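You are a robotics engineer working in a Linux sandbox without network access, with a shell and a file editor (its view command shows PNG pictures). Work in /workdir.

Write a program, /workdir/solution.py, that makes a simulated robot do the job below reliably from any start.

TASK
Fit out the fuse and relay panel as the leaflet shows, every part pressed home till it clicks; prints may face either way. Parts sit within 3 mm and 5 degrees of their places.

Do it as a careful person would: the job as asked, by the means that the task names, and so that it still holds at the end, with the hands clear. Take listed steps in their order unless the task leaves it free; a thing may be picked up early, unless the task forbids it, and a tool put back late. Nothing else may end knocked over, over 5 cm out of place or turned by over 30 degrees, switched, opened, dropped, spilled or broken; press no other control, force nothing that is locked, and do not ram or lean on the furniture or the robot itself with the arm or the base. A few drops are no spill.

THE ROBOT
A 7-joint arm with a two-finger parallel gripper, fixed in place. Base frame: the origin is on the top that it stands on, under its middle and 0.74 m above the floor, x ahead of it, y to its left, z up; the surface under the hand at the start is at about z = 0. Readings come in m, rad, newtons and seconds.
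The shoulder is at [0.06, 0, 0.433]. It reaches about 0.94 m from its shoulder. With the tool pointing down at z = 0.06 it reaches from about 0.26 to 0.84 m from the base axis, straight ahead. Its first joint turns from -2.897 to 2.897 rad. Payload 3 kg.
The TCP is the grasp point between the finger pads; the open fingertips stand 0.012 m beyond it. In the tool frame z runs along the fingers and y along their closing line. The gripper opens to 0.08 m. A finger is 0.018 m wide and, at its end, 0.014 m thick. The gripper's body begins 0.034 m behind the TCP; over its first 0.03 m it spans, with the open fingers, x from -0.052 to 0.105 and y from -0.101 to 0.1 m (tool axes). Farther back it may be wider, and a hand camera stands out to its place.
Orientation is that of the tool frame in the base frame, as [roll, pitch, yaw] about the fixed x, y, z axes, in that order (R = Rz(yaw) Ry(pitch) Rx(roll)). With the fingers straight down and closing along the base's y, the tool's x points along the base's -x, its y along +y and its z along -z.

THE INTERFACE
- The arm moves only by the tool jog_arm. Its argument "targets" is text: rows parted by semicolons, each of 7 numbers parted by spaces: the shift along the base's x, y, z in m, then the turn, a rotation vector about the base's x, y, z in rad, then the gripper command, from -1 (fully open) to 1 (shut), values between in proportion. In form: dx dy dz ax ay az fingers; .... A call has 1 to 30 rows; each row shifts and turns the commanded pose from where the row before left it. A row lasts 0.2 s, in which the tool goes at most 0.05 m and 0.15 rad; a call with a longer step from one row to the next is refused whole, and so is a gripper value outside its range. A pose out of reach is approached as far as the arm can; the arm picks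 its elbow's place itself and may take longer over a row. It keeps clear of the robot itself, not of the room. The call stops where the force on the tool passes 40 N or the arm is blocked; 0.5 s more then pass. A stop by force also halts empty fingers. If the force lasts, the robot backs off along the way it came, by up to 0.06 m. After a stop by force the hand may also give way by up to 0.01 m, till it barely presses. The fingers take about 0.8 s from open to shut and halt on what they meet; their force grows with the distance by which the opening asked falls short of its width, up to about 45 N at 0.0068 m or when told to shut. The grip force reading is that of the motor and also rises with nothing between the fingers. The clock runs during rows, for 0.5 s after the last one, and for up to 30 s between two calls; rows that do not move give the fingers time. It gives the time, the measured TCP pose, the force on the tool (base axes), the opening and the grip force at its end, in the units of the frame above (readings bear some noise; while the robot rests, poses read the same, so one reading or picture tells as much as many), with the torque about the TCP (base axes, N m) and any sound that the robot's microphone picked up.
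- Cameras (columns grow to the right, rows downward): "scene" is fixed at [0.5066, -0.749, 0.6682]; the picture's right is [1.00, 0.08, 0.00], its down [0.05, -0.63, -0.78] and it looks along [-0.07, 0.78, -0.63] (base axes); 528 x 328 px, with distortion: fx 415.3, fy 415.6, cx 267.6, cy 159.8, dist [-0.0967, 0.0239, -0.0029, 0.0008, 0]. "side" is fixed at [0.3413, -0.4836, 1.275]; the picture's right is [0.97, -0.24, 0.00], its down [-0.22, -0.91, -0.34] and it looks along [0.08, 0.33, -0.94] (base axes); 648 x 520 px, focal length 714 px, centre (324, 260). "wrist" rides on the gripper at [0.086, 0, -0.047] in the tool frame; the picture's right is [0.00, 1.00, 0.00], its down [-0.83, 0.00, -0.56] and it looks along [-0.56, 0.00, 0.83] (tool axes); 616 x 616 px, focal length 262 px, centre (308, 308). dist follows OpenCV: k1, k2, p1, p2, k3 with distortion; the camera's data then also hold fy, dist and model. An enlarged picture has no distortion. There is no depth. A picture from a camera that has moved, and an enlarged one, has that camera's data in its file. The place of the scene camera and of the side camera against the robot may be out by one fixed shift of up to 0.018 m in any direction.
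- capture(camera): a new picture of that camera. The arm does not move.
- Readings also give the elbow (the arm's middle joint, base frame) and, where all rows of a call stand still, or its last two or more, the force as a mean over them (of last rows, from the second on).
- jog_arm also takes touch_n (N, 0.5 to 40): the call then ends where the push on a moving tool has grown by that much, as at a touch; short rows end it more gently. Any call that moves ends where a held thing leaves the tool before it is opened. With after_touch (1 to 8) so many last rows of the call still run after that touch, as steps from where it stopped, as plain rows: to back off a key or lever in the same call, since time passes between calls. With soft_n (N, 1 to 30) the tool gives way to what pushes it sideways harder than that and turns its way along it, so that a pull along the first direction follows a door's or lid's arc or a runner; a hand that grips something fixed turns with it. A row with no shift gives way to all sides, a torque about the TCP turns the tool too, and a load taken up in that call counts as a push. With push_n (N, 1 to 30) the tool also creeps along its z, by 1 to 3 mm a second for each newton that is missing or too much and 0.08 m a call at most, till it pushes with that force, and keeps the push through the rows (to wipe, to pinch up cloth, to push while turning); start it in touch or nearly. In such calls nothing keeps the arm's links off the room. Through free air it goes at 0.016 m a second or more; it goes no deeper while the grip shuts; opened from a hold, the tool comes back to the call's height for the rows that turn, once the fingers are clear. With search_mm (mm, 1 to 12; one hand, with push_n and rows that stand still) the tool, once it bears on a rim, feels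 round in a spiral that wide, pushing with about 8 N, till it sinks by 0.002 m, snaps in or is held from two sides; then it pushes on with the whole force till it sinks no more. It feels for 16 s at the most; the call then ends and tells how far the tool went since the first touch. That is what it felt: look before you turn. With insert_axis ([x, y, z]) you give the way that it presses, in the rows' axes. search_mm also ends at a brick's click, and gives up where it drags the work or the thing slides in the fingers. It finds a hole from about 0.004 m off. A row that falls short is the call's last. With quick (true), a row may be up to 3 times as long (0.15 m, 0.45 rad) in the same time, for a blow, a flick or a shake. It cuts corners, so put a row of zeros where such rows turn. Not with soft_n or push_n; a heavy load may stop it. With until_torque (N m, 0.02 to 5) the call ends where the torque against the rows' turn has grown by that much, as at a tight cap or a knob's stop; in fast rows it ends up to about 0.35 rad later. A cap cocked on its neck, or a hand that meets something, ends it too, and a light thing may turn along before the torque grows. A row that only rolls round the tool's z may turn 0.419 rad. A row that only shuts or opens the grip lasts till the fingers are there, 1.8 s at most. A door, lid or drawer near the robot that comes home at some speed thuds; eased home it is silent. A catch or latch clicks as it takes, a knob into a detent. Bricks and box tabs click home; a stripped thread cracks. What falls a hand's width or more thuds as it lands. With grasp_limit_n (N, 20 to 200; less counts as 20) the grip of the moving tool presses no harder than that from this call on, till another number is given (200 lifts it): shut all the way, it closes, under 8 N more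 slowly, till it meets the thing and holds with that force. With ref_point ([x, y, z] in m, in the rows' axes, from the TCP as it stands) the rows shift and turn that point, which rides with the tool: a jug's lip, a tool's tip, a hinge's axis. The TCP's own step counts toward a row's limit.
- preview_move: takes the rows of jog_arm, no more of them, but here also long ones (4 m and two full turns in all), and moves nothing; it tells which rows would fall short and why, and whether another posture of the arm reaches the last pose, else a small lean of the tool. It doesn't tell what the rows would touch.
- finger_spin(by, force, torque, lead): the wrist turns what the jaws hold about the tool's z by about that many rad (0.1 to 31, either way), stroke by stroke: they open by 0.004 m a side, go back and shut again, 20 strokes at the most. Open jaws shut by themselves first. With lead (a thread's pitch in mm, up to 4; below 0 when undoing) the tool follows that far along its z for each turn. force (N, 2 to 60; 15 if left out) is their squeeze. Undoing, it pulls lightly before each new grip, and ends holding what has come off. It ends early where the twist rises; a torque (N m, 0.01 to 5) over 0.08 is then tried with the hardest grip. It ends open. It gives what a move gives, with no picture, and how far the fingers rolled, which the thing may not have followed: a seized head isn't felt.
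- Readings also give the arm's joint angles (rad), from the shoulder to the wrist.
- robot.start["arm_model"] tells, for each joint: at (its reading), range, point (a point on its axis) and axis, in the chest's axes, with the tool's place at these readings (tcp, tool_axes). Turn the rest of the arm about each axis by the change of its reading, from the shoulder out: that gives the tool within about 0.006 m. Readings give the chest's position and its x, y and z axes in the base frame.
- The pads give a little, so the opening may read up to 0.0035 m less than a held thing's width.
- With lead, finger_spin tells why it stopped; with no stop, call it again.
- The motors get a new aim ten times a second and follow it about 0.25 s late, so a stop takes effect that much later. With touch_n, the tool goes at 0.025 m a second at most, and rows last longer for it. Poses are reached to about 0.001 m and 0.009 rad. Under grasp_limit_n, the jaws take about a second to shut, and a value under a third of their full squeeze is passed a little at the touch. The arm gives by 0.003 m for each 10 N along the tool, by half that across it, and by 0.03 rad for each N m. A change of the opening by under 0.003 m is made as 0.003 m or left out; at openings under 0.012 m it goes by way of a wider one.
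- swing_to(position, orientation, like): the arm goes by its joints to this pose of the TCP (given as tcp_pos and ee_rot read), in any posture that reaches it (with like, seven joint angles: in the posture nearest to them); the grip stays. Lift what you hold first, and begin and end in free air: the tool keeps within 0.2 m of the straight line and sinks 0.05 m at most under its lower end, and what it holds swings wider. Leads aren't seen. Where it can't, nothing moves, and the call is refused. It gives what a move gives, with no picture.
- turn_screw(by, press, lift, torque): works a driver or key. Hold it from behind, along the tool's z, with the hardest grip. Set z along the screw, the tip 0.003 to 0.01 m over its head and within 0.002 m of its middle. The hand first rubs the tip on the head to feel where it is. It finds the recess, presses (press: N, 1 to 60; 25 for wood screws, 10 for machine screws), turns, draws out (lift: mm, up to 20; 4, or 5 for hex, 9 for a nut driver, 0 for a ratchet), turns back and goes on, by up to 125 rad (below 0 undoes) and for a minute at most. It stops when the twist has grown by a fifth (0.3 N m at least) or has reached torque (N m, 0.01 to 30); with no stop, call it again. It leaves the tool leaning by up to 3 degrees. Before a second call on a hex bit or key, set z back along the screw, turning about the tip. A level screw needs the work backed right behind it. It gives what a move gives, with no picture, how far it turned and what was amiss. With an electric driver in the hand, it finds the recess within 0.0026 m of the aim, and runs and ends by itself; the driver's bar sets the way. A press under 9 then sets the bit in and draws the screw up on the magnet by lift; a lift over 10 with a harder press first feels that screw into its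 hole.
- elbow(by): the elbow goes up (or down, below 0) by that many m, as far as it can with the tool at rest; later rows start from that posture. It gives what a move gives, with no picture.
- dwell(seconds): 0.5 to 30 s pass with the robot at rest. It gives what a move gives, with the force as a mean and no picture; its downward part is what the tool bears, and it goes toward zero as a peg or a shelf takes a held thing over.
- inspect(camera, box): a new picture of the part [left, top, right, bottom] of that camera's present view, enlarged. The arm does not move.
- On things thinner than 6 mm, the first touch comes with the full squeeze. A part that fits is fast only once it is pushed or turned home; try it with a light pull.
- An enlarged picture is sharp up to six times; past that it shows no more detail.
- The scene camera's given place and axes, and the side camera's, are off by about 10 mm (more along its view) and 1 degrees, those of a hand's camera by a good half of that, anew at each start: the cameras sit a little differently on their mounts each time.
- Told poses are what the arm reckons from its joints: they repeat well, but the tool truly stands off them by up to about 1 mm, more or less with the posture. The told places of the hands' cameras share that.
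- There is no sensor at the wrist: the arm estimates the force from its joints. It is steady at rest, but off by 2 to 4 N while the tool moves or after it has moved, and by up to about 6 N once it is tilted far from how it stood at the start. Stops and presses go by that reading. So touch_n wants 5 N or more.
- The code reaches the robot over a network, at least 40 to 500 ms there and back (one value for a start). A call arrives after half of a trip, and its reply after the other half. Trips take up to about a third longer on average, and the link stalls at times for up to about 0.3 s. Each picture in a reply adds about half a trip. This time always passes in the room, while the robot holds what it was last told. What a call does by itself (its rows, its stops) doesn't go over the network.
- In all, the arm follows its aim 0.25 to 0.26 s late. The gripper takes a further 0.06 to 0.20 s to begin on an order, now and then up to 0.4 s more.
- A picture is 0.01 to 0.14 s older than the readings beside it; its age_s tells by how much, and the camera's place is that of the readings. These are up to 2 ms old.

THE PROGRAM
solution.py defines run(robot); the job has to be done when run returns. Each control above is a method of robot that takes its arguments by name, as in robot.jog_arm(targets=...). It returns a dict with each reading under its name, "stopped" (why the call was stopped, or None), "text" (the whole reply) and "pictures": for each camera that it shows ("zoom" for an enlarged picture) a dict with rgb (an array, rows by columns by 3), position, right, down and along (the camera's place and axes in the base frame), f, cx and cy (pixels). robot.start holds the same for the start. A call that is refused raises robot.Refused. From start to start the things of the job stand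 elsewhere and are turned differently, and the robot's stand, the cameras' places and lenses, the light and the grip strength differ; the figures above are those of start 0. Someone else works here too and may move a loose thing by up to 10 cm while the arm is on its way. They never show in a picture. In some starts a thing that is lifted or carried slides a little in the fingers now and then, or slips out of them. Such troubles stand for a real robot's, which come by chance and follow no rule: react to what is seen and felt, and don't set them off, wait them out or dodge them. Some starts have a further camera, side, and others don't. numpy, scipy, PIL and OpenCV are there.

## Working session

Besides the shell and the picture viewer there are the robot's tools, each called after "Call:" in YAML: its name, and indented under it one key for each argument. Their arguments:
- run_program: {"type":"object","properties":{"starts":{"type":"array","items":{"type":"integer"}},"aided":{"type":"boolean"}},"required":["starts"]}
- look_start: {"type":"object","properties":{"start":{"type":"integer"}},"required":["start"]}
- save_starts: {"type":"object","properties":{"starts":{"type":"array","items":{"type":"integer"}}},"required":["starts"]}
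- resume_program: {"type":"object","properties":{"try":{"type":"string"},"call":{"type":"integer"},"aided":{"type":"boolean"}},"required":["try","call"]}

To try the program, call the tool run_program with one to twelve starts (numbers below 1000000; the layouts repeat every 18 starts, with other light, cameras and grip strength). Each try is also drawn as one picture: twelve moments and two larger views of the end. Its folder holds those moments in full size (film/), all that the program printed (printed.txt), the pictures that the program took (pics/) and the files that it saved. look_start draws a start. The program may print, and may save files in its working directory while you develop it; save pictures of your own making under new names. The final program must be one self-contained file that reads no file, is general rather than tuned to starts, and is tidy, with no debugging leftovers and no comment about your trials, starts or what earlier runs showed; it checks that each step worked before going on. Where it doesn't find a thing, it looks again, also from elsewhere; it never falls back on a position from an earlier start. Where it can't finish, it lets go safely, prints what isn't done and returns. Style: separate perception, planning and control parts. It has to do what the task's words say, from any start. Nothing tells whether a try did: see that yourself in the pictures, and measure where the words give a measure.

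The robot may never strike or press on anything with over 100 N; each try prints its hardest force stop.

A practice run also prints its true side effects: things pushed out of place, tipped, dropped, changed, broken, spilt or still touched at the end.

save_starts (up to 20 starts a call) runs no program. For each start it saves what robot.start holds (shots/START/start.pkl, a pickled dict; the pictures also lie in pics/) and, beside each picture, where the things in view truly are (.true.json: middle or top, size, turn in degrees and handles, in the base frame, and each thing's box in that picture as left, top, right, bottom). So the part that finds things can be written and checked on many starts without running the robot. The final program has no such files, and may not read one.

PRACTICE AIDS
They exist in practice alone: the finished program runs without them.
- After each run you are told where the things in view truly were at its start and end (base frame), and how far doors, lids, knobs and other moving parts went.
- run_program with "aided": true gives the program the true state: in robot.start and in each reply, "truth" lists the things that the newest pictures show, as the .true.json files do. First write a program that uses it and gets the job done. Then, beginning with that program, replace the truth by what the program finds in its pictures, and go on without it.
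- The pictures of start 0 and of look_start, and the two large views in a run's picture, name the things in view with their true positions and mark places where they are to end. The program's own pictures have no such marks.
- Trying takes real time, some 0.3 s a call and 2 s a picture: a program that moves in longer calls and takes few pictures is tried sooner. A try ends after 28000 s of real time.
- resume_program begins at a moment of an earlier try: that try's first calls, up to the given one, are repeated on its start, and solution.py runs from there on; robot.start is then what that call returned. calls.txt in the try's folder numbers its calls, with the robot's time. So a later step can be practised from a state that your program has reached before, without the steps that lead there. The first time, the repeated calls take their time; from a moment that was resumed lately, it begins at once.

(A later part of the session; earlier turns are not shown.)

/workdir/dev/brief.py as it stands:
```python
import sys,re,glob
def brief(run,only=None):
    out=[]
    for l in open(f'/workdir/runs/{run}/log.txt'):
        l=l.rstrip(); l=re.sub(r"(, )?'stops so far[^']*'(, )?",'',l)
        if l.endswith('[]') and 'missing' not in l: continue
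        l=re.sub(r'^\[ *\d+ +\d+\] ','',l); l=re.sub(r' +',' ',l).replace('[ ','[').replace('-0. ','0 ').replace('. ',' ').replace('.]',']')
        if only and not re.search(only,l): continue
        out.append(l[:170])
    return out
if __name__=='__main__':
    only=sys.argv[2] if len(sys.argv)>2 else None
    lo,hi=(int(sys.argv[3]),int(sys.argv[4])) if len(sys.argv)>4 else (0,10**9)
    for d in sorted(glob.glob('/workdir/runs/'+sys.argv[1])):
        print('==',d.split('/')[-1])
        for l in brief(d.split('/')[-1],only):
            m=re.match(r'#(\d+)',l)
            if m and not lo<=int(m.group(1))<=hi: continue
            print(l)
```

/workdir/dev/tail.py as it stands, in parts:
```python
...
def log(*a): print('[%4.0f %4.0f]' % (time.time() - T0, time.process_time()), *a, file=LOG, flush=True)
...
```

Call:
run_program:
  starts: [1040,1041,1042,1043,1044,1045,1046,1047]

```text
start 1040: the program ran to its end; ended at 1467 s after 881 calls; force stops 0; side effects: none; picture: runs/041_start1040/film.png
truly, at the start (base frame, m): five amp fuse middle [0.285, -0.185, 0.01], turned 16.0 degrees; ten amp fuse middle [0.221, -0.071, 0.01], turned -123.0 degrees; twenty amp fuse middle [0.397, -0.53, 0.002], turned 13.0 degrees; fifteen amp fuse middle [0.189, -0.398, 0.002], turned -89.0 degrees; seven and a half amp fuse middle [0.163, -0.432, 0.002], turned -175.0 degrees; thirty amp fuse middle [0.256, -0.262, 0.002], turned -83.0 degrees; starter relay middle [0.309, -0.632, 0.018], turned 167.0 degrees; lamp relay middle [0.327, -0.275, 0.014], turned -53.0 degrees; flasher unit middle [0.388, -0.591, 0.013], turned 149.0 degrees; ignition unit middle [0.132, -0.707, 0.011], turned -150.0 degrees; diode block middle [0.442,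 -0.645, 0.007], turned 112.0 degrees; test port bung middle [0.241, -0.699, 0.017], turned 4.0 degrees; fuse cover middle [0.131, -0.311, 0.01], turned 169.0 degrees
truly, at the end (base frame, m): five amp fuse middle [0.257, -0.327, 0.04], turned 90.0 degrees; ten amp fuse middle [0.257, -0.346, 0.04], turned 90.0 degrees; twenty amp fuse middle [0.256, -0.365, 0.039], turned 90.0 degrees; fifteen amp fuse middle [0.257, -0.384, 0.04], turned -90.0 degrees; seven and a half amp fuse middle [0.257, -0.403, 0.04], turned -90.0 degrees; thirty amp fuse middle [0.257, -0.422, 0.04], turned -90.0 degrees; starter relay middle [0.308, -0.328, 0.044], turned -91.0 degrees; lamp relay middle [0.308, -0.366, 0.044], turned 90.0 degrees; flasher unit middle [0.308, -0.406, 0.047], turned -90.0 degrees; ignition unit middle [0.308, -0.459, 0.051], turned 90.0 degrees; diode block middle [0.26, -0.452, 0.043], turned 91.0 degrees; test port bung middle [0.26, -0.479, 0.037], turned -105.0 degrees; fuse cover middle [0.257, -0.374, 0.044], turned -90.0 degrees; leaflet middle [0.553, -0.374, 0.133], turned -86.0 degrees; fuse parts board middle [0.214, -0.138, 0.009], turned -66.0 degrees; relay parts board middle [0.25, -0.64, 0.01], turned -90.0 degrees
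Every part is pressed home.

start 1041: the program ran to its end; ended at 2476 s after 1471 calls; force stops 0; side effects: none; picture: runs/041_start1041/film.png
truly, at the start (base frame, m): five amp fuse middle [0.632, 0.588, 0.01], turned -161.0 degrees; ten amp fuse middle [0.789, 0.365, 0.002], turned -70.0 degrees; twenty amp fuse middle [0.322, 0.332, 0.002], turned -103.0 degrees; fifteen amp fuse middle [0.7, 0.394, 0.002], turned 169.0 degrees; seven and a half amp fuse middle [0.373, 0.407, 0.002], turned 2.0 degrees; thirty amp fuse middle [0.634, 0.456, 0.002], turned -170.0 degrees; starter relay middle [0.439, 0.166, 0.015], turned -16.0 degrees; lamp relay middle [0.407, 0.128, 0.01], turned 18.0 degrees; flasher unit middle [0.306, 0.124, 0.018], turned -47.0 degrees; ignition unit middle [0.225, 0.28, 0.016], turned -45.0 degrees; diode block middle [0.375, 0.32, 0.007], turned -159.0 degrees; test port bung middle [0.591, 0.271, 0.008], turned 49.0 degrees; fuse cover middle [0.58, 0.516, 0.018], turned -156.0 degrees; relay parts board middle [0.24, 0.176, 0.01], turned -137.0 degrees; leaflet middle [0.624, 0.032, 0.133], turned -133.0 degrees; fuse parts board middle [0.561, 0.557, 0.009], turned -156.0 degrees
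truly, at the end (base frame, m): five amp fuse middle [0.516, 0.365, 0.039], turned 45.0 degrees; ten amp fuse middle [0.847, 0.375, 0.002], turned -70.0 degrees; twenty amp fuse middle [0.489, 0.338, 0.04], turned 45.0 degrees; fifteen amp fuse middle [0.476, 0.324, 0.04], turned -135.0 degrees; seven and a half amp fuse middle [0.463, 0.311, 0.04], turned -135.0 degrees; thirty amp fuse middle [0.45, 0.297, 0.04], turned -135.0 degrees; starter relay middle [0.552, 0.328, 0.044], turned -135.0 degrees; lamp relay middle [0.525, 0.302, 0.044], turned 45.0 degrees; flasher unit middle [0.496, 0.273, 0.047], turned 45.0 degrees; ignition unit middle [0.459, 0.235, 0.051], turned -136.0 degrees; diode block middle [0.43, 0.274, 0.043], turned 45.0 degrees; test port bung middle [0.411, 0.255, 0.036], turned -155.0 degrees; fuse cover middle [0.58, 0.517, 0.018], turned -156.0 degrees; freeze spray can middle [1.068, 0.417, 0.103], turned -127.0 degrees; fuse parts board middle [0.561, 0.557, 0.009], turned -156.0 degrees; leaflet middle [0.624, 0.032, 0.133], turned -133.0 degrees
The 10 A fuse is left out for now: there is no room to take the 10 A fuse.
The 10 A fuse is left out for now: there is no room to take the 10 A fuse.
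Not fitted: 10 A fuse, fuse cover.

start 1042: the program ran to its end; ended at 1688 s after 896 calls; force stops 0; side effects: none; picture: runs/041_start1042/film.png
truly, at the start (base frame, m): five amp fuse middle [0.437, 0.051, 0.002], turned -26.0 degrees; ten amp fuse middle [0.308, 0.111, 0.002], turned -158.0 degrees; twenty amp fuse middle [0.574, 0.034, 0.002], turned -20.0 degrees; fifteen amp fuse middle [0.286, 0.21, 0.01], turned -2.0 degrees; seven and a half amp fuse middle [0.203, 0.155, 0.002], turned 110.0 degrees; thirty amp fuse middle [0.264, 0.296, 0.01], turned -132.0 degrees; starter relay middle [0.78, 0.274, 0.01], turned -107.0 degrees; lamp relay middle [0.872, 0.199, 0.01], turned 87.0 degrees; flasher unit middle [0.864, 0.248, 0.013], turned 6.0 degrees; ignition unit middle [0.647, 0.278, 0.011], turned 139.0 degrees; diode block middle [0.645, -0.007, 0.007], turned -86.0 degrees; test port bung middle [0.493, 0.019, 0.009], turned 14.0 degrees; fuse cover middle [0.218, 0.391, 0.015], turned 69.0 degrees; fuse parts board middle [0.252, 0.266, 0.009], turned -6.0 degrees; leaflet middle [0.633, 0.445, 0.133], turned 0.0 degrees; freeze spray can middle [0.0, 0.51, 0.103], turned 8.0 degrees
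truly, at the end (base frame, m): five amp fuse middle [0.427, 0.157, 0.04], turned 180.0 degrees; ten amp fuse middle [0.446, 0.157, 0.04], turned -180.0 degrees; twenty amp fuse middle [0.465, 0.158, 0.039], turned -180.0 degrees; fifteen amp fuse middle [0.484, 0.157, 0.04], turned 0.0 degrees; seven and a half amp fuse middle [0.503, 0.158, 0.039], turned 0.0 degrees; thirty amp fuse middle [0.522, 0.158, 0.04], turned 0.0 degrees; starter relay middle [0.429, 0.208, 0.044], turned -180.0 degrees; lamp relay middle [0.466, 0.208, 0.044], turned 180.0 degrees; flasher unit middle [0.506, 0.208, 0.047], turned 0.0 degrees; ignition unit middle [0.559, 0.208, 0.051], turned 179.0 degrees; diode block middle [0.552, 0.16, 0.043], turned -179.0 degrees; test port bung middle [0.579, 0.16, 0.036], turned 5.0 degrees; fuse cover middle [0.475, 0.157, 0.044], turned 0.0 degrees; relay parts board middle [0.74, 0.15, 0.01], turned 0.0 degrees; leaflet middle [0.633, 0.445, 0.133], turned 0.0 degrees; fuse parts board middle [0.252, 0.266, 0.009], turned -6.0 degrees
Every part is pressed home.

start 1043: the program ran to its end; ended at 1589 s after 911 calls; force stops 4, the hardest at 40 N; side effects: none; picture: runs/041_start1043/film.png
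truly, at the start (base frame, m): five amp fuse middle [0.083, 0.374, 0.002], turned -76.0 degrees; ten amp fuse middle [0.296, 0.171, 0.002], turned -166.0 degrees; twenty amp fuse middle [0.407, 0.401, 0.002], turned 114.0 degrees; fifteen amp fuse middle [0.249, 0.193, 0.002], turned -149.0 degrees; seven and a half amp fuse middle [0.298, 0.198, 0.002], turned 81.0 degrees; thirty amp fuse middle [-0.019, 0.257, 0.002], turned -8.0 degrees; starter relay middle [0.441, 0.203, 0.012], turned -32.0 degrees; lamp relay middle [0.728, 0.264, 0.01], turned -38.0 degrees; flasher unit middle [0.374, 0.175, 0.013], turned -59.0 degrees; ignition unit middle [0.57, 0.117, 0.011], turned -36.0 degrees; diode block middle [0.365, 0.012, 0.007], turned -83.0 degrees; test port bung middle [0.658, 0.142, 0.009], turned -31.0 degrees; fuse cover middle [0.206, 0.375, 0.014], turned 74.0 degrees; leaflet middle [0.368, 0.56, 0.133], turned -1.0 degrees; fuse parts board middle [0.11, 0.25, 0.009], turned 0.0 degrees; relay parts board middle [0.59, 0.25, 0.01], turned 0.0 degrees
truly, at the end (base frame, m): five amp fuse middle [0.277, 0.258, 0.04], turned 180.0 degrees; ten amp fuse middle [0.296, 0.257, 0.04], turned 180.0 degrees; twenty amp fuse middle [0.315, 0.257, 0.04], turned -180.0 degrees; fifteen amp fuse middle [0.334, 0.257, 0.04], turned 0.0 degrees; seven and a half amp fuse middle [0.353, 0.257, 0.04], turned 180.0 degrees; thirty amp fuse middle [0.372, 0.257, 0.04], turned 0.0 degrees; starter relay middle [0.278, 0.308, 0.044], turned 0.0 degrees; lamp relay middle [0.316, 0.308, 0.044], turned 0.0 degrees; flasher unit middle [0.356, 0.308, 0.047], turned 0.0 degrees; ignition unit middle [0.409, 0.308, 0.051], turned 179.0 degrees; diode block middle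 [0.402, 0.26, 0.043], turned -179.0 degrees; test port bung middle [0.429, 0.26, 0.036], turned -18.0 degrees; fuse cover middle [0.325, 0.257, 0.044], turned 1.0 degrees; relay parts board middle [0.59, 0.25, 0.01], turned 0.0 degrees; leaflet middle [0.368, 0.56, 0.133], turned -1.0 degrees; fuse parts board middle [0.11, 0.25, 0.009], turned 0.0 degrees
Every part is pressed home.

start 1044: the program ran to its end; ended at 1383 s after 895 calls; force stops 1, the hardest at 40 N; side effects: none; picture: runs/041_start1044/film.png
truly, at the start (base frame, m): five amp fuse middle [0.329, 0.08, 0.01], turned -148.0 degrees; ten amp fuse middle [0.342, -0.192, 0.002], turned -68.0 degrees; twenty amp fuse middle [0.421, -0.141, 0.002], turned -166.0 degrees; fifteen amp fuse middle [0.556, -0.157, 0.01], turned 66.0 degrees; seven and a half amp fuse middle [0.325, -0.041, 0.002], turned 162.0 degrees; thirty amp fuse middle [0.346, 0.025, 0.01], turned 56.0 degrees; starter relay middle [0.469, -0.155, 0.01], turned 57.0 degrees; lamp relay middle [0.694, -0.126, 0.01], turned -146.0 degrees; flasher unit middle [0.574, 0.013, 0.013], turned 63.0 degrees; ignition unit middle [0.719, -0.157, 0.015], turned 36.0 degrees; diode block middle [0.779, -0.089, 0.007], turned -49.0 degrees; test port bung middle [0.554, -0.268, 0.009], turned 1.0 degrees; fuse cover middle [0.406, 0.129, 0.018], turned 121.0 degrees; fuse parts board middle [0.354, 0.116, 0.009], turned -56.0 degrees; leaflet middle [0.654, 0.191, 0.133], turned -52.0 degrees
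truly, at the end (base frame, m): five amp fuse middle [0.448, -0.014, 0.04], turned 135.0 degrees; ten amp fuse middle [0.462, -0.028, 0.04], turned 135.0 degrees; twenty amp fuse middle [0.476, -0.04, 0.039], turned 135.0 degrees; fifteen amp fuse middle [0.489, -0.054, 0.039], turned -45.0 degrees; seven and a half amp fuse middle [0.503, -0.067, 0.039], turned -45.0 degrees; thirty amp fuse middle [0.516, -0.081, 0.04], turned -45.0 degrees; starter relay middle [0.485, 0.021, 0.044], turned -45.0 degrees; lamp relay middle [0.512, -0.006, 0.044], turned 136.0 degrees; flasher unit middle [0.54, -0.034, 0.047], turned -45.0 degrees; ignition unit middle [0.578, -0.071, 0.051], turned 135.0 degrees; diode block middle [0.539, -0.1, 0.043], turned 137.0 degrees; test port bung middle [0.558, -0.12, 0.036], turned -77.0 degrees; fuse cover middle [0.482, -0.048, 0.044], turned 135.0 degrees; leaflet middle [0.654, 0.191, 0.133], turned -52.0 degrees; fuse parts board middle [0.354, 0.116, 0.009], turned -56.0 degrees; relay parts board middle [0.671, -0.238, 0.01], turned -42.0 degrees
Every part is pressed home.

start 1045: the program ran to its end; ended at 1665 s after 932 calls; force stops 1, the hardest at 40 N; side effects: none; picture: runs/041_start1045/film.png
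truly, at the start (base frame, m): five amp fuse middle [0.084, 0.333, 0.01], turned 122.0 degrees; ten amp fuse middle [0.174, 0.435, 0.002], turned 30.0 degrees; twenty amp fuse middle [0.129, 0.295, 0.01], turned -25.0 degrees; fifteen amp fuse middle [0.091, 0.453, 0.002], turned 32.0 degrees; seven and a half amp fuse middle [0.242, 0.116, 0.002], turned -99.0 degrees; thirty amp fuse middle [0.407, 0.179, 0.002], turned 153.0 degrees; starter relay middle [0.59, 0.304, 0.012], turned 34.0 degrees; lamp relay middle [0.278, 0.399, 0.01], turned 128.0 degrees; flasher unit middle [0.606, 0.405, 0.013], turned 173.0 degrees; ignition unit middle [0.526, 0.416, 0.011], turned 162.0 degrees; diode block middle [0.53, 0.344, 0.007], turned -17.0 degrees; test port bung middle [0.657, 0.328, 0.009], turned 48.0 degrees; fuse cover middle [0.391, 0.448, 0.01], turned -133.0 degrees; relay parts board middle [0.602, 0.21, 0.01], turned 22.0 degrees
truly, at the end (base frame, m): five amp fuse middle [0.327, 0.308, 0.039], turned -180.0 degrees; ten amp fuse middle [0.346, 0.308, 0.039], turned 180.0 degrees; twenty amp fuse middle [0.365, 0.308, 0.04], turned 180.0 degrees; fifteen amp fuse middle [0.384, 0.308, 0.039], turned 0.0 degrees; seven and a half amp fuse middle [0.403, 0.306, 0.039], turned 180.0 degrees; thirty amp fuse middle [0.422, 0.306, 0.04], turned 0.0 degrees; starter relay middle [0.329, 0.358, 0.044], turned 0.0 degrees; lamp relay middle [0.366, 0.358, 0.044], turned 180.0 degrees; flasher unit middle [0.406, 0.358, 0.047], turned 0.0 degrees; ignition unit middle [0.459, 0.358, 0.051], turned 180.0 degrees; diode block middle [0.452, 0.31, 0.043], turned -179.0 degrees; test port bung middle [0.479, 0.31, 0.036], turned -152.0 degrees; fuse cover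 middle [0.375, 0.307, 0.044], turned -180.0 degrees; relay parts board middle [0.602, 0.21, 0.01], turned 22.0 degrees; leaflet middle [0.403, 0.617, 0.133], turned 0.0 degrees; fuse parts board middle [0.16, 0.303, 0.009], turned 0.0 degrees
Every part is pressed home.

start 1046: the program ran to its end; ended at 1685 s after 875 calls; force stops 0; side effects: none; picture: runs/041_start1046/film.png
truly, at the start (base frame, m): five amp fuse middle [0.499, 0.366, 0.002], turned 66.0 degrees; ten amp fuse middle [0.67, 0.092, 0.002], turned 100.0 degrees; twenty amp fuse middle [0.532, 0.237, 0.002], turned -135.0 degrees; fifteen amp fuse middle [0.756, 0.279, 0.01], turned 37.0 degrees; seven and a half amp fuse middle [0.525, 0.332, 0.002], turned -152.0 degrees; thirty amp fuse middle [0.388, 0.184, 0.002], turned -8.0 degrees; starter relay middle [0.405, -0.11, 0.01], turned -146.0 degrees; lamp relay middle [0.342, 0.146, 0.01], turned 58.0 degrees; flasher unit middle [0.36, 0.048, 0.021], turned -36.0 degrees; ignition unit middle [0.551, 0.273, 0.016], turned 172.0 degrees; diode block middle [0.633, 0.023, 0.007], turned 175.0 degrees; test port bung middle [0.277, -0.091, 0.009], turned 41.0 degrees; fuse cover middle [0.463, 0.184, 0.015], turned 34.0 degrees; relay parts board middle [0.36, 0.007, 0.01], turned -134.0 degrees; leaflet middle [0.707, -0.098, 0.133], turned -135.0 degrees
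truly, at the end (base frame, m): five amp fuse middle [0.587, 0.223, 0.04], turned 45.0 degrees; ten amp fuse middle [0.574, 0.21, 0.04], turned 45.0 degrees; twenty amp fuse middle [0.561, 0.196, 0.04], turned 45.0 degrees; fifteen amp fuse middle [0.547, 0.183, 0.04], turned -135.0 degrees; seven and a half amp fuse middle [0.533, 0.169, 0.04], turned -135.0 degrees; thirty amp fuse middle [0.52, 0.156, 0.039], turned -135.0 degrees; starter relay middle [0.623, 0.187, 0.044], turned -135.0 degrees; lamp relay middle [0.596, 0.16, 0.044], turned 45.0 degrees; flasher unit middle [0.567, 0.131, 0.047], turned 45.0 degrees; ignition unit middle [0.53, 0.094, 0.051], turned -135.0 degrees; diode block middle [0.501, 0.133, 0.043], turned -137.0 degrees; test port bung middle [0.482, 0.114, 0.037], turned -146.0 degrees; fuse cover middle [0.553, 0.19, 0.044], turned 45.0 degrees; leaflet middle [0.707, -0.098, 0.133], turned -135.0 degrees; relay parts board middle [0.36, 0.007, 0.01], turned -134.0 degrees; fuse parts board middle [0.741, 0.326, 0.009], turned -148.0 degrees
Every part is pressed home.

start 1047: the program ran to its end; ended at 1663 s after 935 calls; force stops 1, the hardest at 40 N; side effects: none; picture: runs/041_start1047/film.png
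truly, at the start (base frame, m): five amp fuse middle [0.253, 0.255, 0.01], turned 36.0 degrees; ten amp fuse middle [0.341, 0.238, 0.01], turned 48.0 degrees; twenty amp fuse middle [0.563, 0.156, 0.002], turned -30.0 degrees; fifteen amp fuse middle [0.319, 0.392, 0.002], turned -138.0 degrees; seven and a half amp fuse middle [0.435, 0.41, 0.002], turned -129.0 degrees; thirty amp fuse middle [0.413, 0.13, 0.002], turned -28.0 degrees; starter relay middle [0.653, 0.35, 0.01], turned -48.0 degrees; lamp relay middle [0.323, 0.192, 0.01], turned -76.0 degrees; flasher unit middle [0.824, 0.225, 0.013], turned -121.0 degrees; ignition unit middle [0.837, 0.167, 0.011], turned -48.0 degrees; diode block middle [0.443, 0.08, 0.007], turned 164.0 degrees; test port bung middle [0.463, 0.372, 0.009], turned -85.0 degrees; fuse cover middle [0.142, 0.453, 0.01], turned -13.0 degrees; leaflet middle [0.451, 0.555, 0.133], turned -3.0 degrees; fuse parts board middle [0.196, 0.209, 0.009], turned -4.0 degrees
truly, at the end (base frame, m): five amp fuse middle [0.377, 0.258, 0.039], turned -180.0 degrees; ten amp fuse middle [0.396, 0.257, 0.04], turned 180.0 degrees; twenty amp fuse middle [0.415, 0.257, 0.04], turned -180.0 degrees; fifteen amp fuse middle [0.434, 0.257, 0.04], turned 0.0 degrees; seven and a half amp fuse middle [0.453, 0.257, 0.04], turned 0.0 degrees; thirty amp fuse middle [0.472, 0.258, 0.04], turned 0.0 degrees; starter relay middle [0.378, 0.308, 0.044], turned -179.0 degrees; lamp relay middle [0.417, 0.308, 0.044], turned -180.0 degrees; flasher unit middle [0.456, 0.308, 0.047], turned 0.0 degrees; ignition unit middle [0.509, 0.308, 0.051], turned 180.0 degrees; diode block middle [0.502, 0.26, 0.043], turned -180.0 degrees; test port bung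 middle [0.529, 0.26, 0.036], turned 162.0 degrees; fuse cover middle [0.425, 0.257, 0.044], turned 0.0 degrees; leaflet middle [0.451, 0.555, 0.133], turned -3.0 degrees; relay parts board middle [0.69, 0.25, 0.01], turned 0.0 degrees; fuse parts board middle [0.196, 0.209, 0.009], turned -4.0 degrees
Every part is pressed home.
```

```bash
cd /workdir/dev; python3 brief.py '041*' 'BAD|ASTRAY'; for d in ../runs/041*; do tail -1 $d/log.txt; done
```

```text
== 041_start1040
#880 review BAD fuse c 0.26 [0 0.2 -2.8] 0; starte 0.29 [0.2 -0.7 -0.7] 2; lamp r 0.43 [0.5 -0.6 -0.4] 1; flashe 0.31 [-0.4 -0.7 0.2] 1; igniti 0.30 [-0.3 -0.6 -1.2] 2; d
== 041_start1041
== 041_start1042
== 041_start1043
== 041_start1044
#494 review BAD fuse c 0.21 [-0.5 0.2 -2.6] 2; BAD starte 0.18 [-0.1 0.8 -3.9] 1; fuse c 0.22 [-0.5 0.3 -2 ] 1; starte 0.21 [-0.7 0.4 -1.7] 0
#587 review BAD fuse c 0.15 [0 0.1 -3.1] 2; BAD starte 0.22 [-0.7 0.2 -2.6] 2; lamp r 0.26 [0.6 0.1 -2.3] 1; fuse c 0.23 [-0.3 -0.2 -1.8] 1; starte 0.20 [-0.1 0 -1 ] 1
#772 review ASTRAY ['starter relay'] BAD fuse c 0.21 [-0.8 -0.5 -2.7] 1; BAD starte 0.22 [-0.7 -0.2 -2.4] 2; lamp r 0.38 [0.5 0.3 -1.7] 4; flashe 0.22 [0.5 0 -1.8] 3; BAD
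#844 review fuse c 0.17 [-0.7 -0.6 -2 ] 1; BAD starte 0.20 [-1 0.4 -2.5] 2; lamp r 0.29 [0.5 0.5 -2.1] 3; flashe 0.20 [0.1 0 -1.7] 2; BAD igniti 0.23 [0.1 0.1 -2.9] 1; di
#894 review ASTRAY ['fuse cover', 'ignition unit'] BAD fuse c 0.15 [-0.4 -0.2 -2.8] 1; BAD starte 0.16 [-1.3 1.2 -3.2] 5; BAD lamp r 0.25 [0.6 0.7 -2.4] 4; flashe 0.21 [0
== 041_start1045
== 041_start1046
== 041_start1047
[1668   98] end 881 336076
[3046  517] end 1471 348084
[1954  101] end 896 340268
[1842  131] end 911 336628
[1701  106] end 895 356432
[2042  151] end 932 346616
[1936  104] end 875 336636
[1970  137] end 935 337616
```

```bash
cd /workdir/dev; python3 brief.py '041_start1041' '^(?!.*review)' | head -150
```

```text
== 041_start1041
#61 stock 2 missing [] off []
#61 surveyed [2.5 2.9 -11.4 -0.4 0.2 -0.8]
#67 examine 20 A fuse True 0.88 [84.4 -138.4 2.3] [0 1 0.04]
#67 take 20 A fuse move cost 1.9 lean 0->0 closing [1 0 0] [0 10.4 6.9]
#71 sight 0.85 [0.5 0.1 0 ] 0.1
#72 down 0.6 [0.4 -0.3 0.8 0.1 0 -0.2]
#74 took 18.1 of 19.1
#79 set down [100 -160 2.3]
#86 examine 20 A fuse True 0.73 [100.3 -160.8 2.3] [0 1 0.04]
#86 take 20 A fuse FIT cost 3.1 lean 52->36 closing [1 0 0] [0 12.7 13 ]
#90 sight 0.89 [-0.1 -0.2 0 ] 0.1
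#91 down 0.9 [-1.5 -0.9 0 0 0.1 0 ]
#93 took 18.1 of 19.1
#97 panel [-0.1 -0.7 -0.1 -0.1 0 0 ]
#99 held False [0.4 0.5 -0.3] [-2.9 -0.2 0.2]
#100 enter [-0.6 -0.1 0.3] F12
#107 DONE 20 A fuse
#107 press 1.3 F16c
#125 examine 10 A fuse True 0.86 [-267.4 167.5 2.3] [0 1 0.04]
#125 slide 10 A fuse lean 36 [-110 -10 0]
#128 sight TROUBLE the 10 A fuse is not where it was
#138 examine 10 A fuse False 0.04 [-267.4 167.5 2.3] [0 1 0.04]
#176 stock 2 missing [] off []
#185 examine 10 A fuse True 0.93 [-315.7 201.3 2.3] [0 1 0.04]
#185 make_ready TROUBLE there is no room to take the 10 A fuse
#194 examine 10 A fuse True 0.94 [-315.6 201.3 2.3] [0 1 0.04]
#194 make_ready TROUBLE there is no room to take the 10 A fuse
#194 DOUBT 10 A fuse
#232 stock 2 missing [] off []
#250 examine 10 A fuse False 0.26 [-58.7 92 6.9] [-0.2 0.98 0.06]
#259 examine 10 A fuse True 0.90 [-315.7 201.4 2.3] [0 1 0.04]
#259 make_ready TROUBLE there is no room to take the 10 A fuse
#268 examine 10 A fuse True 0.93 [-315.5 201.4 2.3] [0 1 0.04]
#268 make_ready TROUBLE there is no room to take the 10 A fuse
#277 examine 10 A fuse True 0.85 [-315.6 201.4 2.3] [0 1 0.04]
#277 make_ready TROUBLE there is no room to take the 10 A fuse
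#286 examine 10 A fuse True 0.91 [-315.7 201.3 2.3] [0 1 0.04]
#286 make_ready TROUBLE there is no room to take the 10 A fuse
#286 DOUBT 10 A fuse
#324 stock 2 missing [] off []
#342 examine 10 A fuse False 0.26 [-58.7 91.8 7.2] [-0.2 0.98 0.07]
#351 examine 10 A fuse True 0.90 [-315.7 201.3 2.3] [0 1 0.04]
#351 make_ready TROUBLE there is no room to take the 10 A fuse
#360 examine 10 A fuse True 0.87 [-315.5 201.4 2.3] [0 1 0.04]
#360 make_ready TROUBLE there is no room to take the 10 A fuse
#369 examine 10 A fuse True 0.89 [-315.5 201.3 2.3] [0 1 0.04]
#369 make_ready TROUBLE there is no room to take the 10 A fuse
#378 examine 10 A fuse True 0.90 [-315.6 201.5 2.3] [0 1 0.04]
#378 make_ready TROUBLE there is no room to take the 10 A fuse
#378 DOUBT 10 A fuse
#416 stock 2 missing [] off []
#434 examine 10 A fuse False 0.28 [-58.8 92.1 7.3] [0.2 0.98 0.01]
#443 examine 10 A fuse False 0.94 [-309.8 198 14.9] [-0.13 -0.35 -0.93]
#452 examine 10 A fuse True 0.85 [-315.4 201.3 2.3] [0 1 0.04]
#452 make_ready TROUBLE there is no room to take the 10 A fuse
#461 examine 10 A fuse True 0.88 [-315.7 201.3 2.3] [0 1 0.04]
#461 make_ready TROUBLE there is no room to take the 10 A fuse
#470 examine 10 A fuse True 0.92 [-315.6 201.2 2.3] [0 1 0.04]
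#470 make_ready TROUBLE there is no room to take the 10 A fuse
#480 examine 5 A fuse True 0.87 [-315.8 -97.3 10.3] [0 1 0.04]
#480 take 5 A fuse move cost 4.3 lean 30->30 closing [-1 0 -0] [0 14 10.5]
#484 sight 0.66 [0.1 -0.3 0 ] -0.1
#485 down 1.6 [-0.6 -0.7 1.8 -0.1 -0.2 0 ]
#487 took 18.1 of 19.1
#494 set down [-50 -200 2.3]
#500 examine 5 A fuse True 0.60 [-49.7 -200.2 2.3] [0 1 0.04]
#500 take 5 A fuse FIT cost 3.0 lean 52->36 closing [1 0 0] [0 12.8 10.5]
#506 sight 0.66 [0 0.1 0 ] 0.1
#507 down 1.1 [-1.1 0 0.4 -0.2 0.1 0.1]
#509 took 18.1 of 19.1
#513 panel [-0.2 -0.7 0.1 -0.1 0 0 ]
#515 held False [0.4 -2.6 -0.7] [1.5 -0.1 0.1]
#516 enter [-0.9 -0.2 0.7] F10
#523 DONE 5 A fuse
#523 press 1.1 F14c
#542 examine 15 A fuse True 0.61 [-225.2 89 2.3] [0 1 0.04]
#542 take 15 A fuse move cost 1.9 lean 0->0 closing [-1 0 -0] [0 10.5 5.4]
#546 sight 0.70 [-0.4 0.2 0 ] -0.1
#547 down 1.0 [1 -1.4 0.8 0 0 0 ]
#549 took 18.1 of 19.1
#556 set down [-100 -200 2.3]
#562 examine 15 A fuse True 0.58 [-98.6 -200.1 2.3] [0 1 0.04]
#562 take 15 A fuse FIT cost 3.1 lean 52->36 closing [1 0 -0] [0 12.7 13 ]
#568 sight 0.82 [0.2 0.5 0 ] 0.0
#569 down 1.2 [-0.7 -0.5 0.9 0 -0.1 0.1]
#571 took 18.1 of 19.1
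#577 panel [-0.2 0.1 0.2 0.1 0.1 0 ]
#579 held False [0.1 0.8 -0.4] [-0.8 0 0.2]
#580 enter [0.1 -0.3 0.5] F11
#589 DONE 15 A fuse
#589 press 0.9 F15c
#604 examine 7.5 A fuse True 0.77 [0.4 -155.6 2.3] [0 1 0.04]
#604 take 7.5 A fuse FIT cost 3.1 lean 52->36 closing [1 0 -0] [0 12.7 13 ]
#609 sight 0.73 [-0.1 -0.3 0 ] -0.2
#610 down 0.9 [-0.7 -1.1 0.9 0 -0.1 -0.2]
#612 took 18.1 of 19.1
#618 panel [-0.4 0.1 0.2 0.1 0.1 0 ]
#620 held False [-0.2 0.2 -0.7] [1.4 0.4 0.1]
#621 enter [-0.2 -0.1 -0.3] F10
#630 DONE 7.5 A fuse
#630 press 1.2 F16c
#648 examine 30 A fuse True 0.77 [-223.2 -1.4 2.3] [0 1 0.04]
#648 take 30 A fuse move cost 1.9 lean 0->0 closing [-1 0 -0] [0 10.5 5.4]
#652 sight 0.76 [-0.5 0.1 0 ] 0.0
#653 down 1.2 [0.1 -0.6 0.8 0.1 -0.1 0.1]
#655 took 18.1 of 19.1
#663 set down [0 -200 2.3]
#669 examine 30 A fuse True 0.90 [0.7 -201 2.3] [0 1 0.04]
#669 take 30 A fuse FIT cost 3.4 lean 52->36 closing [1 0 -0] [0 12.6 14.5]
#675 sight 0.89 [0.2 -0.1 0 ] -0.1
#676 down 1.0 [-0.9 -1.1 0.8 0.2 0 -0.2]
#678 took 18.1 of 19.1
#684 panel [-0.2 0 0.3 0.1 0.1 0 ]
#686 held False [0 0.5 -0.5] [-2.8 0 0.1]
#687 enter [-0.1 -0.4 0.4] F11
#696 DONE 30 A fuse
#696 press 0.7 F17c
#715 examine starter relay True 0.46 [126.1 65.4 14.2] [0.01 0.94 -0.34]
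#715 take starter relay move cost 1.0 lean 1->20 closing [-1 0 -0] [0 4.4 13.8]
#720 sight 0.59 [0.1 0 0 ] 0.1
#721 down 0.0 [-0.5 0.5 -0.8 -0.1 -0.1 0.2]
#723 took 23.7 of 24.0
#729 set down [-50 -200 10]
#735 examine starter relay True 0.59 [-49.4 -200.7 10 ] [0 1 0]
#735 take starter relay FIT cost 1.1 lean 44->46 closing [1 0 -0] [0 5.7 24 ]
#741 sight 0.82 [0.5 -0.6 0 ] -0.2
#742 down 0.9 [-0.7 0.1 1 0 0.1 -0.2]
#744 took 23.7 of 24.0
#748 panel [0 0 0 0 0 0]
#750 held False [0 -2.2 -1.2] [6.1 0.1 0.1]
#752 jog_arm ['the tool went since the first touch: [-0.0003, -0.0011, -0.004]', 'stopped in row 1: it sank and bears again, or is held from two sides; the commanded pose
#753 enter ![-0.4 -0.7 4.5] F-1 S[-1.4 0.1 -2.1] F-2 [-1.4 0.1 -2.1] F1
#761 DONE starter relay
#761 press -0.1 F12c
#780 examine lamp relay True 0.45 [173.9 70.9 10 ] [0 1 0]
#780 take lamp relay move cost 4.6 lean 15->45 closing [0 0 1] [-2 6.9 9.5]
#787 sight 0.45 [-0.2 0.1 0 ] 0.2
#788 down 0.0 [0.1 -0.4 -0.4 0.1 0.1 0.3]
#790 took 36.3 of 37.0
#797 set down [0 -160 12]
#803 examine lamp relay True 0.41 [-4 -169.1 12 ] [-1 0 -0]
#803 take lamp relay FIT cost 1.0 lean 44->46 closing [0 1 0] [-3.7 0 24 ]
#809 sight 0.53 [0.9 0 0 ] -0.6
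#810 down 0.9 [-0.5 0.1 1.1 0 0.1 -0.4]
#812 took 19.6 of 20.0
#816 panel [-0.4 -0.6 0.4 0 0 0 ]
#818 held False [-0.2 0.2 -1.4] [0.1 5.8 0 ]
#820 jog_arm ['the tool went since the first touch: [0.0001, -0.0001, -0.0058]', 'stopped in row 1: it sank and bears again, or is held from two sides; the commanded pose
#821 enter ![-1.4 -0.3 4.3] F1 S[-1.4 -0.1 -1.5] F-0 [-1.5 -0.1 -1.5] F5
```

```bash
cd /workdir/dev; cat > t_rev.py <<'E'
import glob,re,sys,numpy as np,collections
rows=collections.defaultdict(list)
for d in sorted(glob.glob('/workdir/runs/'+sys.argv[1])):
    for l in open(d+'/log.txt'):
        if ' review ' not in l: continue
        body=l.split(' review ',1)[1]
        body=re.sub(r"ASTRAY \[[^\]]*\]",'',body)
        for e in body.split(';'):
            m=re.match(r'\s*(BAD )?(.{6}) (\S+) \[(.*)\] (\d+)',e)
            if m: rows[m.group(2)].append([float(m.group(3)),*map(float,m.group(4).split()),float(m.group(5)),int(d[-4:])])
np.set_printoptions(suppress=True,precision=2,linewidth=200)
for k,v in rows.items():
    v=np.array(v); lat=np.hypot(v[:,1],v[:,2])
    print(k,len(v),'score min %.2f med %.2f'%(v[:,0].min(),np.median(v[:,0])),'lat max %.1f med %.1f'%(lat.max(),np.median(lat)),'z %.1f %.1f %.1f'%(v[:,3].min(),np.median(v[:,3]),v[:,3].max()),'tilt max %.0f med %.0f'%(v[:,4].max(),np.median(v[:,4])))
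E
python3 t_rev.py '041*'; cat src/50_arm.py
```

```text
20 A f 53 score min 0.30 med 0.51 lat max 1.1 med 0.4 z -1.6 1.2 2.3 tilt max 7 med 3
10 A f 35 score min 0.27 med 0.41 lat max 0.8 med 0.4 z -1.8 1.3 2.1 tilt max 7 med 3
5 A fu 38 score min 0.34 med 0.52 lat max 0.8 med 0.5 z -0.9 1.1 1.9 tilt max 4 med 1
15 A f 30 score min 0.27 med 0.41 lat max 1.0 med 0.5 z -1.8 1.2 1.9 tilt max 6 med 2
7.5 A  22 score min 0.27 med 0.41 lat max 1.1 med 0.5 z -1.8 1.1 1.8 tilt max 4 med 1
30 A f 14 score min 0.29 med 0.35 lat max 1.3 med 0.6 z -1.1 1.4 2.1 tilt max 7 med 1
fuse c 54 score min 0.15 med 0.24 lat max 0.9 med 0.3 z -3.1 -1.8 -0.9 tilt max 3 med 1
starte 53 score min 0.15 med 0.25 lat max 1.8 med 0.6 z -3.9 -1.0 -0.0 tilt max 5 med 2
lamp r 41 score min 0.25 med 0.33 lat max 1.3 med 0.6 z -2.4 -0.7 -0.0 tilt max 4 med 1
flashe 32 score min 0.19 med 0.25 lat max 0.8 med 0.4 z -2.0 0.0 0.5 tilt max 3 med 1
igniti 27 score min 0.17 med 0.28 lat max 0.9 med 0.4 z -3.3 -1.7 -0.8 tilt max 3 med 1
diode  16 score min 0.27 med 0.36 lat max 0.9 med 0.5 z -1.8 -0.1 0.8 tilt max 6 med 2
test p 8 score min 0.19 med 0.23 lat max 0.9 med 0.6 z -2.1 -0.4 0.1 tilt max 4 med 3
# ======================================================================================
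# Planning: the arm
# ======================================================================================

PALM = (Boxes.spanning((-21, 21, -102, 102, -60, -34), (-33, 33, -104, 104, -108, -42),
                       (-52, -20, -40, 40, -100, -45))
        + Boxes.spanning((-15, 15, -18, 18, -14, 14)).at(pose((0.091, 0, -0.0635)) @ turn(-Y * 34 * DEG))
        + Boxes.spanning((20, 85, -10, 10, -105, -62)))
STAND = Boxes.spanning((-200, 149, -135, 218, 66, 104), (-130, 110, -90, 150, 0, 66),
                       (-100, 105, -100, 100, 100, 240), (-20, 137, -75, 75, 100, 400),
                       (-190, -130, 140, 200, 100, 1100))


def fingers(opening, shut_to=None):
    """The fingers at an opening, or all that they sweep as they close to shut_to."""
    outer, inner = opening / 2 / MM, (opening if shut_to is None else shut_to) / 2 / MM
    steps = ((9, 14.3, -6, 12), (9, 18.5, -13, -6), (10, 23, -20, -13), (11, 31, -34, -20))
    return Boxes.spanning(*[(-half, half, side * inner, side * (outer + thick), z0, z1)
                            for side in (-1, 1) for half, thick, z0, z1 in steps])


def steps_between(start, goal, spacing):
    """Postures on the straight way from one to another, up to and with the last."""
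    return np.linspace(start, goal, int(np.abs(goal - start).max() / spacing) + 2)[1:]


def straight_wrist(joints):
    return abs(joints[5]) < 0.13


def way_through(start, goal, lures, clear):
    """Postures that lead from one to another by clear legs; or None. Trees grow from both ends toward the lures."""
    trees = [[start]], [[goal]]
    for n, lure in enumerate(lures):
        own, other = trees[n % 2], trees[1 - n % 2]
        branch = min(own, key=lambda path: norm(path[-1] - lure))
        tip = branch[-1] + (lure - branch[-1]) * min(0.7 / norm(lure - branch[-1]), 1)
        if not straight_wrist(tip) and clear(branch[-1], tip):
            own.append(branch + [tip])
            rest = min(other, key=lambda path: norm(path[-1] - tip))
            if clear(tip, rest[-1]):
                return (own[-1] + rest[::-1])[::1 - 2 * (n % 2)]
    return None


def shortened(path, clear):
    """The postures after the first that a path cannot do without."""
    if len(path) == 1:
        return []
    onward = next(n for n in range(len(path) - 1, 0, -1) if n == 1 or clear(path[0], path[n]))
    return [path[onward]] + shortened(path[onward:], clear)


class Arm:
    """Kinematics of the arm, from the model that the robot gives of itself."""

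    def __init__(self, start):
        model = start['arm_model']
        chest = pose(start['chest position'], np.transpose(start['chest axes']))
        self.rest = np.array(model['at'])
        self.low, self.high = np.array(model['range']).T
        self.points = apply(chest, np.array(model['point']))
        self.axes = unit(np.array(model['axis']) @ chest[:3, :3].T)
        self.tool = chest @ pose(model['tcp'], Rotation.from_matrix(np.transpose(model['tool_axes'])).as_matrix())
        self.cross = np.cross(np.eye(3), self.axes[:, None])
        self.shoulder, self.refused = self.points[1], []
        elbow, wrist, flange = self.points[[3, 5, 6]]
        upper, bend, fore, side, along = self.axes[2:]
        head = flange - along * ((flange - wrist) @ along)
        balls = [(2, self.shoulder + upper * 0.23, 0.065),
                 (2, elbow - bend * 0.05, 0.066), (3, elbow + bend * 0.05, 0.066),
                 (4, wrist - fore * 0.30, 0.06), (4, wrist - fore * 0.23, 0.06),
                 (4, wrist - fore * 0.17 + side * 0.045, 0.05), (4, wrist - fore * 0.12 + side * 0.08, 0.04),
                 (4, wrist - fore * 0.06 + side * 0.085, 0.045), (4, wrist + side * 0.07, 0.062),
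                 (5, wrist, 0.06), (5, head - along * 0.035, 0.06), (5, head + along * 0.02, 0.058),
                 (6, head + along * 0.075, 0.058)]
        self.ball_links, self.ball_centres, self.ball_radii = map(np.array, zip(*balls))

    def links(self, joints):
        """How each link has moved since the rest posture, for a stack of postures."""
        angle = (joints - self.rest)[..., None, None]
        spin = np.eye(3) + np.sin(angle) * self.cross + (1 - np.cos(angle)) * (self.cross @ self.cross)
        moves = pose(self.points - np.einsum('njab,jb->nja', spin, self.points), spin)
        for j in range(1, 7):
            moves[:, j] = moves[:, j - 1] @ moves[:, j]
        return moves

    def tools(self, joints):
        return self.links(np.atleast_2d(joints))[:, 6] @ self.tool

    def jacobians(self, joints):
        """The tool's poses, and how they change with the joints (turns weighted by a lever)."""
        moves = self.links(joints)
        tools = moves[:, 6] @ self.tool
        axes = np.einsum('njab,jb->nja', moves[..., :3, :3], self.axes)
        points = np.einsum('njab,jb->nja', moves[..., :3, :3], self.points) + moves[..., :3, 3]
        rows = np.concatenate([np.cross(axes, tools[:, None, :3, 3] - points), 0.25 * axes], axis=2)
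        return tools, np.swapaxes(rows, 1, 2)

    def solve(self, goals, seeds, steps=12, swivel=None):
        """Postures near the seeds that put the tool at the goals, and which of them do."""
        joints = np.array(seeds, float)
        for step in range(steps + 1):
            tools, jacobian = self.jacobians(joints)
            shift, spin = difference(goals, tools)
            error = np.concatenate([shift, 0.25 * spin], axis=1)
            if step == steps:
                break
            damping = 2e-5 + 0.1 * np.sum(error ** 2, axis=1)[:, None, None]
            wish = np.zeros_like(joints)
            if swivel is not None and step < steps - 6:
                wish[:, 2] = 0.3 * (swivel - joints[:, 2])
                wish += np.maximum(self.low + 0.35 - joints, 0) - np.maximum(joints - self.high + 0.35, 0)
                error -= np.einsum('nij,nj->ni', jacobian, wish)
            square = jacobian @ np.swapaxes(jacobian, 1, 2) + damping * np.eye(6)
            change = wish + np.einsum('nij,ni->nj', jacobian, np.linalg.solve(square, error[..., None])[..., 0])
            change *= 0.5 / np.maximum(np.abs(change).max(axis=1, keepdims=True), 0.5)
            joints = np.clip(joints + change, self.low + 0.04, self.high - 0.04)
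        return joints, norm(error, axis=1) < 0.0005

    def postures(self, goals):
        """Several elbow-up postures for each goal: the goal's index and the joints."""
        starts = ((0, 0, 0.5), (0.5, -1.3, 0.8), (-0.5, 1.3, 0.8), (0.3, 2.2, 0.7), (-0.3, -2.2, 0.7))
        index = np.repeat(np.arange(len(goals)), len(starts))
        wrists = goals[index, :3, 3] - 0.2 * goals[index, :3, 2] - self.shoulder
        reach = np.clip(norm(wrists[:, :2], axis=1), 0.3, 0.75)
        seeds = np.zeros((len(index), 7))
        seeds[:, [2, 4, 5]] = np.tile(starts, (len(goals), 1))
        seeds[:, 1], seeds[:, 3] = 2.4 * reach - 0.7, 3.7 - 3.2 * reach
        seeds[:, 0] = heading(wrists) - seeds[:, 2] * np.cos(seeds[:, 1])
        left = np.swapaxes(self.tools(seeds)[:, :3, :3], 1, 2) @ goals[index, :3, :3]
        middle = (self.low[6] + self.high[6]) / 2
        roll = np.arctan2(left[:, 1, 0] - left[:, 0, 1], left[:, 0, 0] + left[:, 1, 1])
        seeds[:, 6] = middle + wrapped(roll - middle)
        joints, reached = self.solve(goals[index], seeds, steps=26, swivel=seeds[:, 2].copy())
        return index[reached], joints[reached]

    def strain(self, joints):
        """How ill a posture is suited to fine moves, or how like one that the arm did not take."""
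        slack = np.minimum(joints - self.low, self.high - joints)
        weakest = np.linalg.svd(self.jacobians(joints)[1], compute_uv=False)[:, -1]
        return (np.sum(np.maximum(0.35 - slack, 0) ** 2, axis=1) * 30 + 0.4 * joints[:, 2] ** 2
                + 0.08 * joints[:, 4] ** 2 + np.maximum(0.07 - weakest, 0) * 30
                + sum(3 * np.exp(-norm(joints - other, axis=1) / 0.6) for other in self.refused))

    def clearance(self, joints, obstacles):
        """The least gap between the obstacles and the links."""
        moves = self.links(joints)[:, self.ball_links]
        centres = np.einsum('nkab,kb->nka', moves[..., :3, :3], self.ball_centres) + moves[..., :3, 3]
        return (obstacles.distances(centres).min(axis=2) - self.ball_radii).min(axis=1)

    def route(self, start, goal, hand, obstacles, margin, stray):
        """Postures that lead clear of the obstacles to the goal, which is the last of them; or None.

        On the way the tool keeps within the distance stray of the straight line.
        """
        def gaps(joints):
            return np.minimum(self.clearance(joints, obstacles), obstacles.clearance(hand, self.tools(joints)))

        def clear(a, b):
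            joints = steps_between(a, b, 0.04)
            tools = self.tools(joints)[:, :3, 3]
            wanted = [gap - 0.003 + 0.15 * norm(tools - end, axis=1) for gap, end in zip(end_gaps, ends)]
            return (np.all(norm(off_line(tools, *ends), axis=1) < stray)
                    and np.all(gaps(joints) >= np.minimum(np.minimum(*wanted), margin)))

        end_gaps, ends = gaps(np.array([start, goal])), self.tools([start, goal])[:, :3, 3]
        if clear(start, goal):
            return [goal]
        chance, spreads = np.random.default_rng(0), np.linspace(0.2, 1, 1200)[:, None]
        lures = start + chance.uniform(0, 1, spreads.shape) * (goal - start)
        lures = np.clip(lures + chance.normal(0, spreads, lures.shape), self.low + 0.1, self.high - 0.1)
        tools = self.tools(lures)
        away = off_line(tools[:, :3, 3], *ends)
        excess = np.maximum(norm(away, axis=1, keepdims=True) - 0.7 * stray, 0)
        lures, _ = self.solve(pose(-unit(away) * excess) @ tools, lures, steps=5)
        path = way_through(start, goal, lures[gaps(lures) >= margin], clear)
        return path and shortened(path, clear)
```

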